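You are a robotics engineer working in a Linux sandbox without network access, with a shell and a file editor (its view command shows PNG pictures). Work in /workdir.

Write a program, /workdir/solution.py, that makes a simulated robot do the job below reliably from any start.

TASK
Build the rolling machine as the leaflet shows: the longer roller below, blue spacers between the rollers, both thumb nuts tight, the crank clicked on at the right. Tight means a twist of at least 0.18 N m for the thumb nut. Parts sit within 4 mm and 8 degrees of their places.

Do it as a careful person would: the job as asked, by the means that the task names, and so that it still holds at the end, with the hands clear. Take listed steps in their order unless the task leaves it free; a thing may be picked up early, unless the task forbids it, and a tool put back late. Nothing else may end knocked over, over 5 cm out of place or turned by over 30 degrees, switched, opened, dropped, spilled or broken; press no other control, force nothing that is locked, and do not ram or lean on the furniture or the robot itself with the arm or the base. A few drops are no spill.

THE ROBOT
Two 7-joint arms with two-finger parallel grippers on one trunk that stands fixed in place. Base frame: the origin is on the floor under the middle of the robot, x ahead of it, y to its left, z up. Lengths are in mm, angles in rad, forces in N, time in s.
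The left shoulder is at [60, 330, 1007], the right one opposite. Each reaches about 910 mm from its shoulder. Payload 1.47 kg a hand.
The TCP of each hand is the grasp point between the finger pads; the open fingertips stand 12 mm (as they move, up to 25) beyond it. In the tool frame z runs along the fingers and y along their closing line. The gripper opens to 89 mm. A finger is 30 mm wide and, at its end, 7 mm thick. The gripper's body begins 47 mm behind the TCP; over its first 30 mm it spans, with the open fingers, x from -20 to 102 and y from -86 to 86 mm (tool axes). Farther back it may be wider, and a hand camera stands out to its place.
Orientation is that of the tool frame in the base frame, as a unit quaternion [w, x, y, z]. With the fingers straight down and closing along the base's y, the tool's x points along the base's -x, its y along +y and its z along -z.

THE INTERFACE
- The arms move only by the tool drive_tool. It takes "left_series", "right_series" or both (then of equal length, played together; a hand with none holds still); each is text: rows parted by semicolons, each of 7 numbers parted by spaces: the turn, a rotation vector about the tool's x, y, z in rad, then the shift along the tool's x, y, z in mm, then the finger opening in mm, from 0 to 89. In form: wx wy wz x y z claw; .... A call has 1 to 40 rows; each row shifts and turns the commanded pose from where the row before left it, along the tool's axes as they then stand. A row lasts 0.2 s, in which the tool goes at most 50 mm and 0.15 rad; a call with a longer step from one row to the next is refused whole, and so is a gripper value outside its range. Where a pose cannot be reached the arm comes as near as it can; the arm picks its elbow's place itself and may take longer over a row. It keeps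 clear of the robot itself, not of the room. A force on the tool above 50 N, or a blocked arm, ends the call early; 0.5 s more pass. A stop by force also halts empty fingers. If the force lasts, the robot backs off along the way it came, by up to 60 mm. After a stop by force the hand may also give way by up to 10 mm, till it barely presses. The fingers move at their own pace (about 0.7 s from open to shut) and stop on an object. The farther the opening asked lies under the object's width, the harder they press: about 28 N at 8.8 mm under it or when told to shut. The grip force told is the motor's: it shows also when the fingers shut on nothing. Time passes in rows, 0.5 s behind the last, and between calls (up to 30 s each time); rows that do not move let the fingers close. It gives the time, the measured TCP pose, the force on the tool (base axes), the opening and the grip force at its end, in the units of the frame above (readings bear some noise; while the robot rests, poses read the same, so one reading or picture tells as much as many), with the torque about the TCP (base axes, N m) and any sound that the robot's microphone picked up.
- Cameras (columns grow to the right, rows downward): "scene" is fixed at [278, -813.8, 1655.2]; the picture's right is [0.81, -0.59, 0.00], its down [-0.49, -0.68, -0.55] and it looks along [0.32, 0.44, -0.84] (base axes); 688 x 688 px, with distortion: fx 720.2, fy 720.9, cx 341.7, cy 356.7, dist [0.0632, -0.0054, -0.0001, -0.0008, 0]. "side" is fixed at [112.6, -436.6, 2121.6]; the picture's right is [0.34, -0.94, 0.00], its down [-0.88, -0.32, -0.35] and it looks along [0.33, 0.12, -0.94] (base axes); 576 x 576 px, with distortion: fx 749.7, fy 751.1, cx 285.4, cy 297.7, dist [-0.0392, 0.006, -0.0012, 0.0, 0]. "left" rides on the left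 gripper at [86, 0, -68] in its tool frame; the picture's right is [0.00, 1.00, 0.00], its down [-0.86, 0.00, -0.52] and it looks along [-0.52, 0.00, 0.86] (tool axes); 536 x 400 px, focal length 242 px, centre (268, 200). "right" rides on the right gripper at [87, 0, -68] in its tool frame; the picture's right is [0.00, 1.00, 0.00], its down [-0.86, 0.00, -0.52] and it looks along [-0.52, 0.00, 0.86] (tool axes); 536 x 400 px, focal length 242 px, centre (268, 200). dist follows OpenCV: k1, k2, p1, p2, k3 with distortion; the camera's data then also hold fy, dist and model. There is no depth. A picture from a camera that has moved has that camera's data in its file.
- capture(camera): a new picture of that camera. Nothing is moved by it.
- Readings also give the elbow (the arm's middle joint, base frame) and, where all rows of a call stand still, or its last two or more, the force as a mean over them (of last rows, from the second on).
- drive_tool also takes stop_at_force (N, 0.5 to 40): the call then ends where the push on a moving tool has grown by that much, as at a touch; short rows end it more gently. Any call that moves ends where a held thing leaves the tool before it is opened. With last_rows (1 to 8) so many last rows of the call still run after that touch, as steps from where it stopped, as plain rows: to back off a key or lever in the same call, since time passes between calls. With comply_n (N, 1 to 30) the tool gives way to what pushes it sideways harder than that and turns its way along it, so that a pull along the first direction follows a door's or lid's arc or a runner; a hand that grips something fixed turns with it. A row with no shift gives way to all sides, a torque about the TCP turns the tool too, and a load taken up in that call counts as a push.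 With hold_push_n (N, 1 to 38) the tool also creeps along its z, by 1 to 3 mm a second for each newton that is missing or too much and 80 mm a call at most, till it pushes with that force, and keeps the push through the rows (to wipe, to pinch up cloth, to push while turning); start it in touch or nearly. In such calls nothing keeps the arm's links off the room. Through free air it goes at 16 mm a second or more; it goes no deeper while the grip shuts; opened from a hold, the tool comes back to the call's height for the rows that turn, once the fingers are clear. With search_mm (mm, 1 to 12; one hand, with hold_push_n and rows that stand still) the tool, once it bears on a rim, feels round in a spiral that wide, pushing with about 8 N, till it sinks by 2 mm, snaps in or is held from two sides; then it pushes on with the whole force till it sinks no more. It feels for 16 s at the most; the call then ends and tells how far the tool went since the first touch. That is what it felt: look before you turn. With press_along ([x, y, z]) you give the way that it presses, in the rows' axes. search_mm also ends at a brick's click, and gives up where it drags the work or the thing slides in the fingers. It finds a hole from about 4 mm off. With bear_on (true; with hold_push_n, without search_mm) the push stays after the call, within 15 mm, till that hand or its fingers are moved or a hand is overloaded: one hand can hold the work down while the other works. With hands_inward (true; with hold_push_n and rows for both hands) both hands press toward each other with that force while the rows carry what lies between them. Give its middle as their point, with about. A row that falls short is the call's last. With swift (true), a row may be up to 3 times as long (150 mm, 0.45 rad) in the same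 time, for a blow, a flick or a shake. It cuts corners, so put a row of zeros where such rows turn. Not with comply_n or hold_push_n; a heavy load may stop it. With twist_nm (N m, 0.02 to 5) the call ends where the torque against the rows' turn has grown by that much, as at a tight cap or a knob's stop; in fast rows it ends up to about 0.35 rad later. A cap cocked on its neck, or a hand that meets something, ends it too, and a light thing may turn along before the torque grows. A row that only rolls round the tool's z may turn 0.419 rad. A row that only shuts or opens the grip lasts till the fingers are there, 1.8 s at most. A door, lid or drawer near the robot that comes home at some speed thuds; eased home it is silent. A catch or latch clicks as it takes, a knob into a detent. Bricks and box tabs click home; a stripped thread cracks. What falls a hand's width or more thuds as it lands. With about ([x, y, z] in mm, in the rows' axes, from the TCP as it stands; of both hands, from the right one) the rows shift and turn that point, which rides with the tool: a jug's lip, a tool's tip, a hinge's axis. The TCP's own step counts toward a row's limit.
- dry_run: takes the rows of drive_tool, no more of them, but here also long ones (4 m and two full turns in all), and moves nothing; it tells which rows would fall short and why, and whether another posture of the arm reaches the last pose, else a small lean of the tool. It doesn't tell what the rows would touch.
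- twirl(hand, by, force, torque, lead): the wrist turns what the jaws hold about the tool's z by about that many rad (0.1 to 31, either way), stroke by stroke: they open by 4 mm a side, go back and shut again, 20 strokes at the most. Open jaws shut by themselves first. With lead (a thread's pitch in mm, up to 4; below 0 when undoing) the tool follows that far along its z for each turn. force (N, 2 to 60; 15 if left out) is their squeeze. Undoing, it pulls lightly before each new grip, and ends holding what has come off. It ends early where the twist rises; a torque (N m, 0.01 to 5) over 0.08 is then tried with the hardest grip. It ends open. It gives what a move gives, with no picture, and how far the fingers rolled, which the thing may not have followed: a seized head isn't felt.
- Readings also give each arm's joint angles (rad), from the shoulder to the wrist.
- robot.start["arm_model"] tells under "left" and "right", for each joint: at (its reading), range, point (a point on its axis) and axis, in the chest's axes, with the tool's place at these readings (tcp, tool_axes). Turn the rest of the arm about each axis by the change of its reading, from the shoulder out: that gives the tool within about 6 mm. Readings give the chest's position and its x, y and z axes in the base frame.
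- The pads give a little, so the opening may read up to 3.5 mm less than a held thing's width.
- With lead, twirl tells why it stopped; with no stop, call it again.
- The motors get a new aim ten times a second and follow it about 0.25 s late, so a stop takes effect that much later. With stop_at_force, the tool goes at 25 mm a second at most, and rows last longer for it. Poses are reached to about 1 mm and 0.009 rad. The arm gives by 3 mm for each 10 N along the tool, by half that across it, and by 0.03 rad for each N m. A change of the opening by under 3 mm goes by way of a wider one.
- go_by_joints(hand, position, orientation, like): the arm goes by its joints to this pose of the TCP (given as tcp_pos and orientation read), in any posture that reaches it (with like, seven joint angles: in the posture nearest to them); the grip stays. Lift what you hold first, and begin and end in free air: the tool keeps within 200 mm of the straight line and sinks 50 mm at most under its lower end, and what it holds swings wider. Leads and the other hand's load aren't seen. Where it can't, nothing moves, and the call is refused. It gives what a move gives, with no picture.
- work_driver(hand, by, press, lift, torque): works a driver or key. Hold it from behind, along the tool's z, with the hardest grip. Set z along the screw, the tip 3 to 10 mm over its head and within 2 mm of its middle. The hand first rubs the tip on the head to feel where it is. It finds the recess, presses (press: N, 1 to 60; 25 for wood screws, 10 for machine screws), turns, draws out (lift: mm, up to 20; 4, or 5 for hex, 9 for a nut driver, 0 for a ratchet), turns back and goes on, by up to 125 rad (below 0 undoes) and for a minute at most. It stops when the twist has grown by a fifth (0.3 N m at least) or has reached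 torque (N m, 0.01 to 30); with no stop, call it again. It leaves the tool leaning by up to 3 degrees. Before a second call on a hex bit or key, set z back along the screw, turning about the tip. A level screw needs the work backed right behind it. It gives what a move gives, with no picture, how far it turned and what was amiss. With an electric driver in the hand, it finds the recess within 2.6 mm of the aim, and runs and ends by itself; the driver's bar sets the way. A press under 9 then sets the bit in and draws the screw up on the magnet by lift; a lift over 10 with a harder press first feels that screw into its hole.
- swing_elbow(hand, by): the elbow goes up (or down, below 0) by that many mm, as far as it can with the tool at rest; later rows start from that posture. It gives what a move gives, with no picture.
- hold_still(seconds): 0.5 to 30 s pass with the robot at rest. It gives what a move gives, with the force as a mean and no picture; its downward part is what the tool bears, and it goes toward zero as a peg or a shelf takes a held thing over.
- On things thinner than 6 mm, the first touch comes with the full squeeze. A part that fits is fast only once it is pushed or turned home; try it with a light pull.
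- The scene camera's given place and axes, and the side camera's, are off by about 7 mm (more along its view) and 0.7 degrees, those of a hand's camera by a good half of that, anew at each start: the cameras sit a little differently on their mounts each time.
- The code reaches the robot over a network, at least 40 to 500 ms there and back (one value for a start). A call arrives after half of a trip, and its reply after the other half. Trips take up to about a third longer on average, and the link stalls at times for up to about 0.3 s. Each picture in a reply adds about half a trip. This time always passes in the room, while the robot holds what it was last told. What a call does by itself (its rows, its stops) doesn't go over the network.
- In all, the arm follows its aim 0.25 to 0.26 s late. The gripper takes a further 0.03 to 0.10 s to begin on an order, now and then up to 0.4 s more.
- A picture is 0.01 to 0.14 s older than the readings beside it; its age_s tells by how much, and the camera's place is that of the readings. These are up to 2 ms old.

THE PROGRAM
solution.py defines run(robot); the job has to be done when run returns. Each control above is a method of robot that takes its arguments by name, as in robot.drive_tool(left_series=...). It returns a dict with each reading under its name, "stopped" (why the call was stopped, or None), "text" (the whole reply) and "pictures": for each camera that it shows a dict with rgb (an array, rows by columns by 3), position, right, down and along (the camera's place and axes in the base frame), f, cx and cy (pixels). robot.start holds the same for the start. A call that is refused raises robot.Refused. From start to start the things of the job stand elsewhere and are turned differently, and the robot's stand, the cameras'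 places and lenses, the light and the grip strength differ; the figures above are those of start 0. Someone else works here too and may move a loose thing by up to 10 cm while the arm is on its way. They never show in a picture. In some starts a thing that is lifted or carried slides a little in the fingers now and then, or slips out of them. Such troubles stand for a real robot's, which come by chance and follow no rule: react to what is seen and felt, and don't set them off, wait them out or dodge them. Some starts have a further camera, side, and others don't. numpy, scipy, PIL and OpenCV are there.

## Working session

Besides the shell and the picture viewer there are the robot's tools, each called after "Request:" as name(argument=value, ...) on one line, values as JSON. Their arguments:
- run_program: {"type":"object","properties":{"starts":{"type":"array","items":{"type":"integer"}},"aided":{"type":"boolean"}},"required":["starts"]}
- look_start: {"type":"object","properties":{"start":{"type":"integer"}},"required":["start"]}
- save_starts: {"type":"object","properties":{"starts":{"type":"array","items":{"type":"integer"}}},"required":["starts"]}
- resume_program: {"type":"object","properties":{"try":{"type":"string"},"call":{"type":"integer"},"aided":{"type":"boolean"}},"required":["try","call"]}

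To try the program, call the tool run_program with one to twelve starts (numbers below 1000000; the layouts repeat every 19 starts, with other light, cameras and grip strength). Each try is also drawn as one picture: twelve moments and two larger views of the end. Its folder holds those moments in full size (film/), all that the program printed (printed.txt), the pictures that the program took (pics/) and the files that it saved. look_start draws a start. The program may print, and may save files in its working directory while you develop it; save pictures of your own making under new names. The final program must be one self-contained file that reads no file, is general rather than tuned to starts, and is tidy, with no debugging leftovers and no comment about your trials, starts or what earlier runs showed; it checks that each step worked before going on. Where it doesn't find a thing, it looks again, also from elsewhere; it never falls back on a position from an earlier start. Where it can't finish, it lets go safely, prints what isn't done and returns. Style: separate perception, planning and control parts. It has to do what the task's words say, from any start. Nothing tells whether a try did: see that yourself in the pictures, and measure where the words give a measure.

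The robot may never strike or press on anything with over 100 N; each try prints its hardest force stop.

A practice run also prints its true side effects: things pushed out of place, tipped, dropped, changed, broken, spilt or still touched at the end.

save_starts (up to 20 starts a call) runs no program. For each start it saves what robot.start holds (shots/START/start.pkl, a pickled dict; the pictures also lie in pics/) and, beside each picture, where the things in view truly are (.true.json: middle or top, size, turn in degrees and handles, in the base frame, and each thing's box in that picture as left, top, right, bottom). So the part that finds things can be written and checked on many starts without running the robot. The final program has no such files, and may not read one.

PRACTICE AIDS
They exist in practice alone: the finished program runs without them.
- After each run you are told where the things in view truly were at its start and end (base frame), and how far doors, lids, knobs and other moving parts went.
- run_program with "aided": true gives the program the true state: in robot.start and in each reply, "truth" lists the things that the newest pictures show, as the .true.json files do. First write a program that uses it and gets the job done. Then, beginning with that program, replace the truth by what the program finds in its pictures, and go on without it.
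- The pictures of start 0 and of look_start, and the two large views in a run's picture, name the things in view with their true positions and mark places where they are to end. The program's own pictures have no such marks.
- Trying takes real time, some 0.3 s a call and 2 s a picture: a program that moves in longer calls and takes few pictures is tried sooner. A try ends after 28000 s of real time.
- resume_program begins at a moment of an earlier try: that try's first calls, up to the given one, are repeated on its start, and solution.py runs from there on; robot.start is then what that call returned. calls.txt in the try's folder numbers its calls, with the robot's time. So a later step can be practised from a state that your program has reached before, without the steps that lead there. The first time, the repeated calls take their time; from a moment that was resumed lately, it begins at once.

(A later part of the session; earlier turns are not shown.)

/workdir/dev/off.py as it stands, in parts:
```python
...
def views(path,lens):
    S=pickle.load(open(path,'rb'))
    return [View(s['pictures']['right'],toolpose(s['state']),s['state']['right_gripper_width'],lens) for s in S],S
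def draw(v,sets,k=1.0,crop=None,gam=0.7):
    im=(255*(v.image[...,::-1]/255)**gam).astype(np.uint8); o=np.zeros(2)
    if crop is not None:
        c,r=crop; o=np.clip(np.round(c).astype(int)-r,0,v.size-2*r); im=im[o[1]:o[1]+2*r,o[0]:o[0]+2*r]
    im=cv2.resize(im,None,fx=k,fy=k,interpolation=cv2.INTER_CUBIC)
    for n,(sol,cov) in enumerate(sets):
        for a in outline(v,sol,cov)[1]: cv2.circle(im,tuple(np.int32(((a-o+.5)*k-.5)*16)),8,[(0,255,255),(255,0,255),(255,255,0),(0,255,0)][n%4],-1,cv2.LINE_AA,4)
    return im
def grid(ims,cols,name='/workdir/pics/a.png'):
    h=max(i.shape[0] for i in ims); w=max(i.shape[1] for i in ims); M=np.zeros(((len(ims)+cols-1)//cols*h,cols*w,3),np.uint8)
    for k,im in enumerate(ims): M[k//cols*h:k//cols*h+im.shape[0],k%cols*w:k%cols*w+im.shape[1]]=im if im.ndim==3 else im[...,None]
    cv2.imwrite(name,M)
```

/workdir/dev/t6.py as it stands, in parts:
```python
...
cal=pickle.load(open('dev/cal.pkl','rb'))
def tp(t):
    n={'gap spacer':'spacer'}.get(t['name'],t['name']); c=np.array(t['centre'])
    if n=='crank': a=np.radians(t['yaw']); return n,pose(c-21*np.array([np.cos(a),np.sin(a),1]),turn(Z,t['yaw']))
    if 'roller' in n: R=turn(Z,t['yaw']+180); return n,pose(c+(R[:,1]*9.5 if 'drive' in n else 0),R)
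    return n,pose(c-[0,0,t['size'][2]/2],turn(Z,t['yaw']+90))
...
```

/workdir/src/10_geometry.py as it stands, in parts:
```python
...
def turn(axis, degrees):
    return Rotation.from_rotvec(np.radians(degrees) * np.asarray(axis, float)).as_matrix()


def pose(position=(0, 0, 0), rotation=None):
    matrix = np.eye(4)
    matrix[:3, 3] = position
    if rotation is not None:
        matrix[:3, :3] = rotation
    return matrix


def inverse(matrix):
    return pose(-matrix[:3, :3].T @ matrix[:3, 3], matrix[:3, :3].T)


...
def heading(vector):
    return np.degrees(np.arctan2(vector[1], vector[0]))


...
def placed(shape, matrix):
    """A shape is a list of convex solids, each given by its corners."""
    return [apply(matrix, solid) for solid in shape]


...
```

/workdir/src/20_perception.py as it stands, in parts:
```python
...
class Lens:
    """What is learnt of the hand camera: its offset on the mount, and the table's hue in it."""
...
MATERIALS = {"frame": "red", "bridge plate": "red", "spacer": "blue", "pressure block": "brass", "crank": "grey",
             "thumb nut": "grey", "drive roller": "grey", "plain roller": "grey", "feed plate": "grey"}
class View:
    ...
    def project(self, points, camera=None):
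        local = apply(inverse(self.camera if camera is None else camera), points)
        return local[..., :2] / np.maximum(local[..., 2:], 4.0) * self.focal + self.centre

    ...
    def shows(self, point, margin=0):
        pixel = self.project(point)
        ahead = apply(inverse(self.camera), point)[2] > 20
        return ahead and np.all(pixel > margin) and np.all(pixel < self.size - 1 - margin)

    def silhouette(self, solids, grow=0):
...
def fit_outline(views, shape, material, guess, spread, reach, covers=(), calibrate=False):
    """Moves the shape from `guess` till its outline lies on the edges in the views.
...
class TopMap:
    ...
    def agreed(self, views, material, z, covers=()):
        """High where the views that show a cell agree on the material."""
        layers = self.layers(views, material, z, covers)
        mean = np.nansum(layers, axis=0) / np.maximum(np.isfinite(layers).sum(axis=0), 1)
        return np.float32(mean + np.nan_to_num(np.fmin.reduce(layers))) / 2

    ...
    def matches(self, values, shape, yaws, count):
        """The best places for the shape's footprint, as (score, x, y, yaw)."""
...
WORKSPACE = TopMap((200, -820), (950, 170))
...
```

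View /workdir/pics/a.png

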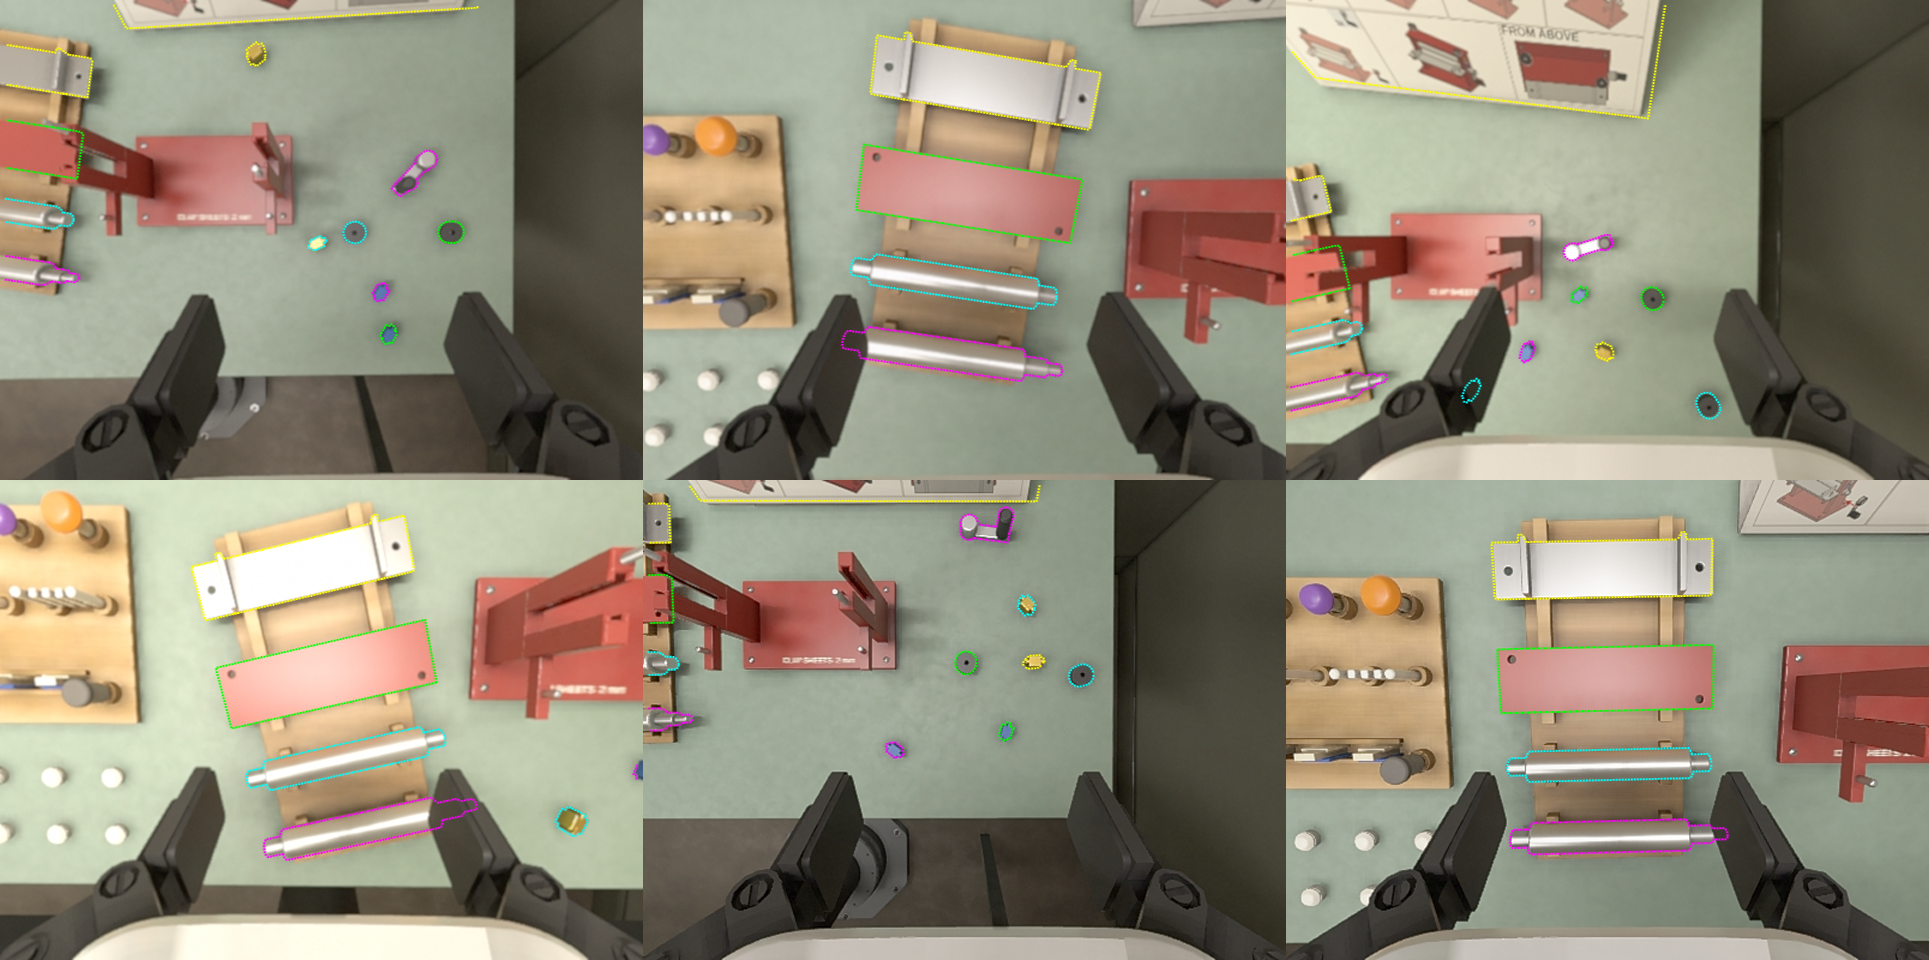

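```bash
cd /workdir && cat >> src/20_perception.py <<'EOF'


@dataclass(eq=False)
class Part:
    kind: str
    pose: np.ndarray
    support: float = 1.0

    @property
    def solids(self):
        return placed(SHAPES[self.kind], self.pose)

    @property
    def middle(self):
        return np.concatenate(self.solids).mean(axis=0)


def refit(views, part, covers, reach=4.0, rise=0.5):
    """The part's pose once more, as it rests: free to slide and turn, and to be `rise` higher or lower."""
    upright = pose(part.pose[:3, 3])
    shape = placed(SHAPES[part.kind], inverse(upright) @ part.pose)
    fit = fit_outline(views, shape, MATERIALS[part.kind], upright, (reach, reach, rise, 0, 0, 15), reach, covers)
    return Part(part.kind, fit.pose @ inverse(upright) @ part.pose, fit.support if fit.points > 15 else 0.0)


def resting_poses(kind, table):
    """How the part may lie, on the table or in the rack."""
    if "roller" in kind:
        return [pose((0, 0, table + height)) for height in (22, 14)]
    if "plate" in kind:
        return [pose((0, 0, table + height)) for height in (20, 0)]
    return [pose((0, 0, table))]


def find_parts(views, kind, area, table, covers, count):
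    """Up to `count` parts of this kind within the area, the best seen first."""
    found = []
    for rest in resting_poses(kind, table)[:1]:
        shape = placed(SHAPES[kind], rest)
        level = np.concatenate(shape)[:, 2].min() + 6 if kind == "crank" else shape[0][:, 2].mean()
        values = area.agreed(views, MATERIALS[kind], level, covers)
        yaws = range(0, 180, 3 if kind in LONG_PARTS else 15)
        for score, x, y, yaw in area.matches(values, shape, yaws, count + 2):
            if score > 0.3:
                near = sorted((view for view in views if view.shows((x, y, level), 10)),
                              key=lambda view: np.count_nonzero(~view.silhouette([*view.hand, *covers]) & view.silhouette(placed(shape, pose((x, y, 0), turn(Z, yaw))))), reverse=True)[:4]
                tries = [refit(near, Part(kind, pose((x, y, 0), turn(Z, yaw + extra)) @ rest), covers, 6.0)
                         for extra in TRIAL_TURNS.get(kind, (0,))] if near else []
                found += sorted(tries, key=lambda part: part.support)[-1:]
    found.sort(key=lambda part: -part.support)
    return found


LONG_PARTS = ("drive roller", "plain roller", "bridge plate", "feed plate")
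TRIAL_TURNS = {"spacer": (0, 45, 90, 135), "pressure block": (0, 45, 90, 135), "crank": (0, 180), "drive roller": (0, 180)}
EOF
cat > dev/t7.py <<'EOF'
__name__='x'; exec(open('/workdir/dev/t6.py').read())
for s in [int(a) for a in sys.argv[1:]] or cal:
    lens=Lens(cal[s][0],cal[s][1]); V,S=views(f'runs/005_start{s}/shots.pkl',lens); F=cal[s][2]
    cov=placed(FRAME+STUDS,F); t0=time.time()
    T=[tp(t) for t in {(t['name'],tuple(t['centre'])):t for sh in S for t in sh['truth']}.values()]
    print(s)
    for kind in SHAPES:
        ps=find_parts(V,kind,WORKSPACE,F[2,3],cov,2 if kind in('spacer','pressure block','thumb nut') else 1)
        out=[]
        for p in ps:
            n,P=min(T,key=lambda e:np.linalg.norm(e[1][:2,3]-p.pose[:2,3])); d=inverse(P)@p.pose
            out.append('%.2f %s%s %.0f'%(p.support,'' if n==kind else '*'+n+'*',d[:2,3].round(0),heading(d[:,0])))
        print('   ',kind,' | '.join(out))
    print('   ',round(time.time()-t0,1))
EOF
OMP_NUM_THREADS=1 python3 dev/t7.py 1 2 4 7 10 > /tmp/a.txt & OMP_NUM_THREADS=1 python3 dev/t7.py 11 13 15 16 17 >/tmp/b.txt; wait; cat /tmp/a.txt /tmp/b.txt
```

```text
1
    drive roller 0.64 [-0.  0.] 180 | 0.54 *plain roller*[1. 1.] 180
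    plain roller 0.66 *drive roller*[-0.  0.] 180 | 0.57 [1. 1.] 180
    bridge plate 0.96 [1. 0.] 180 | 0.60 [  1. -89.] 180 | 0.33 *little toadstool*[-28. -94.] 171
    feed plate 0.88 [1. 0.] 180 | 0.32 *drive roller*[-8. -2.] 180 | 0.00 *roof spot*[-188. -125.] 0
    spacer 1.00 [0. 0.] -179 | 0.99 [0. 0.] -179
    pressure block 0.97 [-0.  1.] -1 | 0.69 [ 0. -2.] 2
    thumb nut 0.92 [1. 1.] 99 | 0.82 *roof spot*[ 1. -3.] -20 | 0.75 *roof spot*[ 1. -2.] -24 | 0.67 [ 1. -0.] -18
    crank 0.56 [-0.  0.] -3 | 0.32 *leaflet*[ -84. -178.] -89 | 0.24 [-181. -105.] 128
    18.7
2
    drive roller 0.77 [0. 1.] 0 | 0.59 *plain roller*[1. 0.] -180 | 0.32 *leaflet*[  68. -210.] 79
    plain roller 0.80 *drive roller*[1. 1.] 0 | 0.64 [1. 1.] 0 | 0.30 *leaflet*[  69. -211.] 79
    bridge plate 0.85 [2. 1.] 0
    feed plate 0.82 [1. 1.] 0 | 0.34 *leaflet*[ 106. -130.] -0 | 0.15 *thumb nut*[ 371. -201.] 4
    spacer 0.98 [-1. -2.] 1 | 0.95 [-0.  1.] -178
    pressure block 0.91 [-0. -1.] 2
    thumb nut 0.82 [0. 1.] 171 | 0.76 [ 1. -1.] 4 | 0.56 *crank*[2. 2.] 66 | 0.00 [ 75. 232.] 166
    crank 0.31 [42.  4.] -176 | 0.13 *roof spot*[-110.  -44.] 1 | 0.00 *thumb nut*[ 79. 232.] -29
    15.9
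4
    drive roller 0.72 [-1.  1.] 0 | 0.58 *plain roller*[-1.  0.] -180 | 0.00 *pressure block*[ 34. 238.] -42
    plain roller 0.69 *drive roller*[-1.  0.] 0 | 0.60 [-1.  0.] 0 | 0.13 *spacer*[-101. -161.] 153
    bridge plate 0.93 [-1.  1.] 0 | 0.48 [ -0. -98.] 0 | 0.26 *crank*[-45.  68.] 173
    feed plate 0.82 [-0.  1.] 0 | 0.44 *crank*[-26.  45.] 98 | 0.15 *pressure block*[ 41. 234.] 138
    spacer 0.99 [1. 1.] 179 | 0.99 [-0.  1.] -179
    pressure block 0.96 [ 0. -1.] 179 | 0.86 [1. 1.] 175
    thumb nut 0.66 [-1.  1.] 24 | 0.65 [-0. -0.] -15 | 0.50 *crank*[ 3. -0.] 110 | 0.13 *leaflet*[ 19. -95.] 17
    crank 0.40 [42.  1.] -175 | 0.10 *leaflet*[  28. -110.] -91
    16.8
7
    drive roller 0.59 [-0. -2.] -180 | 0.47 *plain roller*[0. 2.] -180 | 0.00 *crank*[101. 268.] -66
    plain roller 0.62 *drive roller*[-0.  0.] -180 | 0.49 [0. 2.] -180 | 0.00 *drive roller*[-207.  -60.] 16
    bridge plate 0.95 [1. 0.] -180 | 0.08 *leaflet*[ -19. -130.] 60
    feed plate 0.76 [ 2. -0.] -180 | 0.18 *drive roller*[-4. -1.] -174 | 0.16 *crank*[105. 263.] 115
    spacer 1.00 [-1. -1.] 0 | 0.88 [1. 1.] 180
    pressure block 0.98 [-0.  1.] -0 | 0.93 [0. 1.] -2
    thumb nut 0.78 [-1. -1.] -5 | 0.63 [0. 1.] 40 | 0.00 [-121.   45.] -7 | 0.00 *leaflet*[-24. -66.] 16
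    crank 0.37 [44.  4.] -174 | 0.22 *leaflet*[  63. -233.] 116 | 0.00 *thumb nut*[-124.   42.] -112
    15.3
10
    drive roller 0.81 [-1.  1.] -0 | 0.61 *plain roller*[-1.  1.] 180 | 0.05 *crank*[195. 132.] 25
    plain roller 0.83 *drive roller*[-1.  0.] -0 | 0.65 [-1. -1.] -0 | 0.09 *crank*[214. 122.] 30
    bridge plate 0.88 [-0. -1.] 0 | 0.15 *leaflet*[ -43. -121.] 179 | 0.11 *leaflet*[   2. -100.] 126
    feed plate 0.59 [-0. -0.] -0 | 0.47 *drive roller*[-10.   4.] -0 | 0.31 *crank*[ 98. 168.] 98
    spacer 0.97 [-1. -0.] -178 | 0.96 [-1. -0.] -1
    pressure block 0.87 [-1. -1.] 1 | 0.87 [-0. -0.] 179
    thumb nut 0.71 [-1. -2.] 16 | 0.67 [-1. -1.] 21 | 0.37 *roof spot*[1. 0.] 11 | 0.31 *roof spot*[2. 2.] 11
    crank 0.37 [56. -7.] 174 | 0.25 *roof spot*[-65.  11.] -90 | 0.00 *spacer*[-167. -240.] -158
    15.3
11
    drive roller 0.83 [0. 2.] -0 | 0.63 *plain roller*[0. 1.] 180 | 0.00 *thumb nut*[-29. 317.] -63
    plain roller 0.85 *drive roller*[0. 2.] -0 | 0.67 [0. 1.] -0 | 0.00 *thumb nut*[-29. 317.] 117
    bridge plate 0.99 [0. 1.] -0
    feed plate 0.75 [0. 1.] -0 | 0.47 *drive roller*[-9.  6.] -0 | 0.00 *thumb nut*[ 52. 269.] -153
    spacer 1.00 [-0.  1.] 180 | 0.99 [0. 1.] -0
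    pressure block 0.94 [-1.  0.] -180 | 0.93 [-1.  1.] -180
    thumb nut 0.87 [-0. -0.] 112 | 0.64 [1. 1.] -41 | 0.00 *roof spot*[ -1. -64.] -2
    crank 0.28 [46.  2.] -12 | 0.00 *roof spot*[-64. -99.] -30
    19.2
13
    drive roller 0.53 [-1.  1.] 0 | 0.43 *plain roller*[-1.  2.] -180 | 0.24 *leaflet*[  99. -204.] -173
    plain roller 0.59 *drive roller*[-1.  1.] 180 | 0.44 [-1.  2.] -180 | 0.00 *pressure block*[-73. 243.] 178
    bridge plate 0.92 [-1.  1.] 180 | 0.33 [ -1. 108.] -180 | 0.05 *leaflet*[ -20. -126.] 60
    feed plate 0.67 [0. 1.] 180 | 0.23 *drive roller*[-5. -0.] -179 | 0.16 *pressure block*[-208.  -37.] 172
    spacer 1.00 [-2.  1.] 179 | 0.91 [0. 2.] 178
    pressure block 0.95 [ 2. -0.] -176 | 0.90 [-1. -1.] -180
    thumb nut 0.80 [ 1. -0.] -171 | 0.79 [-2.  1.] 28 | 0.30 *crank*[13. -1.] 65 | 0.00 [ -77. -166.] 26
    crank 0.40 [46. -3.] 173 | 0.12 *pressure block*[-215.  -17.] -89 | 0.00 *thumb nut*[ 106. -208.] -154
    16.7
15
    drive roller 0.74 [-0. -1.] -0 | 0.63 *plain roller*[-0. -1.] 180 | 0.11 *leaflet*[ 59. 181.] -11
    plain roller 0.74 *drive roller*[-0. -1.] -0 | 0.67 [-0. -1.] -0 | 0.11 *leaflet*[ 59. 181.] -11
    bridge plate 0.75 [-0. -2.] -0 | 0.15 *leaflet*[ -12. -144.] 30 | 0.12 *leaflet*[  29. -116.] 166
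    feed plate 0.83 [ 1. -1.] -0 | 0.19 *thumb nut*[180. 155.] 78 | 0.04 *leaflet*[ 52. 185.] -12
    spacer 1.00 [ 1. -1.] 180 | 0.95 [ 1. -1.] 177
    pressure block 0.89 [1. 0.] -179
    thumb nut 0.80 [1. 0.] 77 | 0.65 [ 0. -1.] -11 | 0.34 *crank*[14. -1.] 94 | 0.00 *leaflet*[ -85. -198.] 8
    crank 0.44 [49.  4.] -177 | 0.00 *leaflet*[ 32. -87.] -97 | 0.00 *leaflet*[ -5. -39.] 173
    15.1
16
    drive roller 0.72 [1. 0.] 0 | 0.56 *plain roller*[1. 1.] 0 | 0.14 *leaflet*[ 112. -123.] -167
    plain roller 0.72 *drive roller*[1. 0.] -180 | 0.56 [1. 1.] -180 | 0.00 *leaflet*[100. 187.] 4
    bridge plate 0.96 [0. 0.] 180
    feed plate 0.74 [1. 0.] -180 | 0.44 *drive roller*[-8.  3.] -180 | 0.37 *leaflet*[  95. -123.] 0
    spacer 0.97 [ 0. -1.] -1 | 0.96 [ 1. -0.] 0
    pressure block 0.92 [-0. -1.] 2 | 0.91 [0. 1.] -177 | 0.50 *thumb nut*[-117.  -42.] 101
    thumb nut 0.86 [-0. -1.] -3 | 0.73 [ 1. -0.] -20 | 0.44 *crank*[3. 1.] 74 | 0.20 *drive roller*[-12.  97.] 21
    crank 0.33 [44.  4.] -176 | 0.00 *roof spot*[-104. -105.] 180 | 0.00 *leaflet*[  27. -229.] -11
    15.8
17
    drive roller 0.66 [1. 1.] -180 | 0.58 *plain roller*[1. 0.] -180 | 0.09 *crank*[266.  65.] 95
    plain roller 0.62 [1. 0.] -180 | 0.62 *drive roller*[1. 6.] -180 | 0.00 *crank*[263.  69.] 90
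    bridge plate 0.95 [ 1. -1.] -180 | 0.08 *crank*[-107.   84.] 94 | 0.00 *crank*[-79. 131.] 162
    feed plate 0.73 [ 2. -1.] -180 | 0.33 *crank*[-128.   36.] 89 | 0.21 *drive roller*[ 3. 20.] 179
    spacer 0.99 [-1. -2.] 180 | 0.95 [ 1. -1.] 1
    pressure block 0.93 [2. 1.] 180 | 0.93 [1. 0.] 180
    thumb nut 0.84 [ 2. -1.] 19 | 0.69 [-1. -2.] -71 | 0.54 *roof spot*[ 5. -5.] -11 | 0.53 *roof spot*[ 5. -5.] 7
    crank 0.17 [-10. 199.] -156 | 0.00 *roof spot*[-166.  -19.] -30 | 0.00 *roof spot*[-202.  -39.] -90
    14.9
```

```bash
cd /workdir && cat > dev/t8.py <<'EOF'
__name__='x'; exec(open('/workdir/dev/t6.py').read())
ims=[]
for s,kind in ((2,'pressure block'),(15,'pressure block'),(2,'thumb nut'),(16,'thumb nut'),(10,'thumb nut')):
    lens=Lens(cal[s][0],cal[s][1]); V,S=views(f'runs/005_start{s}/shots.pkl',lens); F=cal[s][2]
    T=[tp(t) for t in {(t['name'],tuple(t['centre'])):t for sh in S for t in sh['truth']}.values()]
    for n,P in T:
        if n!=kind: continue
        row=[]
        for v in V:
            if v.shows(P[:3,3],25): row.append(draw(v,[(placed(SHAPES[n],P),[])],3.5,(v.project(P[:3,3]+[0,0,7]),24),1.0))
        ims+=(row+[np.zeros((1,1,3),np.uint8)]*10)[:10]
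grid(ims,10)
EOF
python3 dev/t8.py
```

```text
(no output)
```

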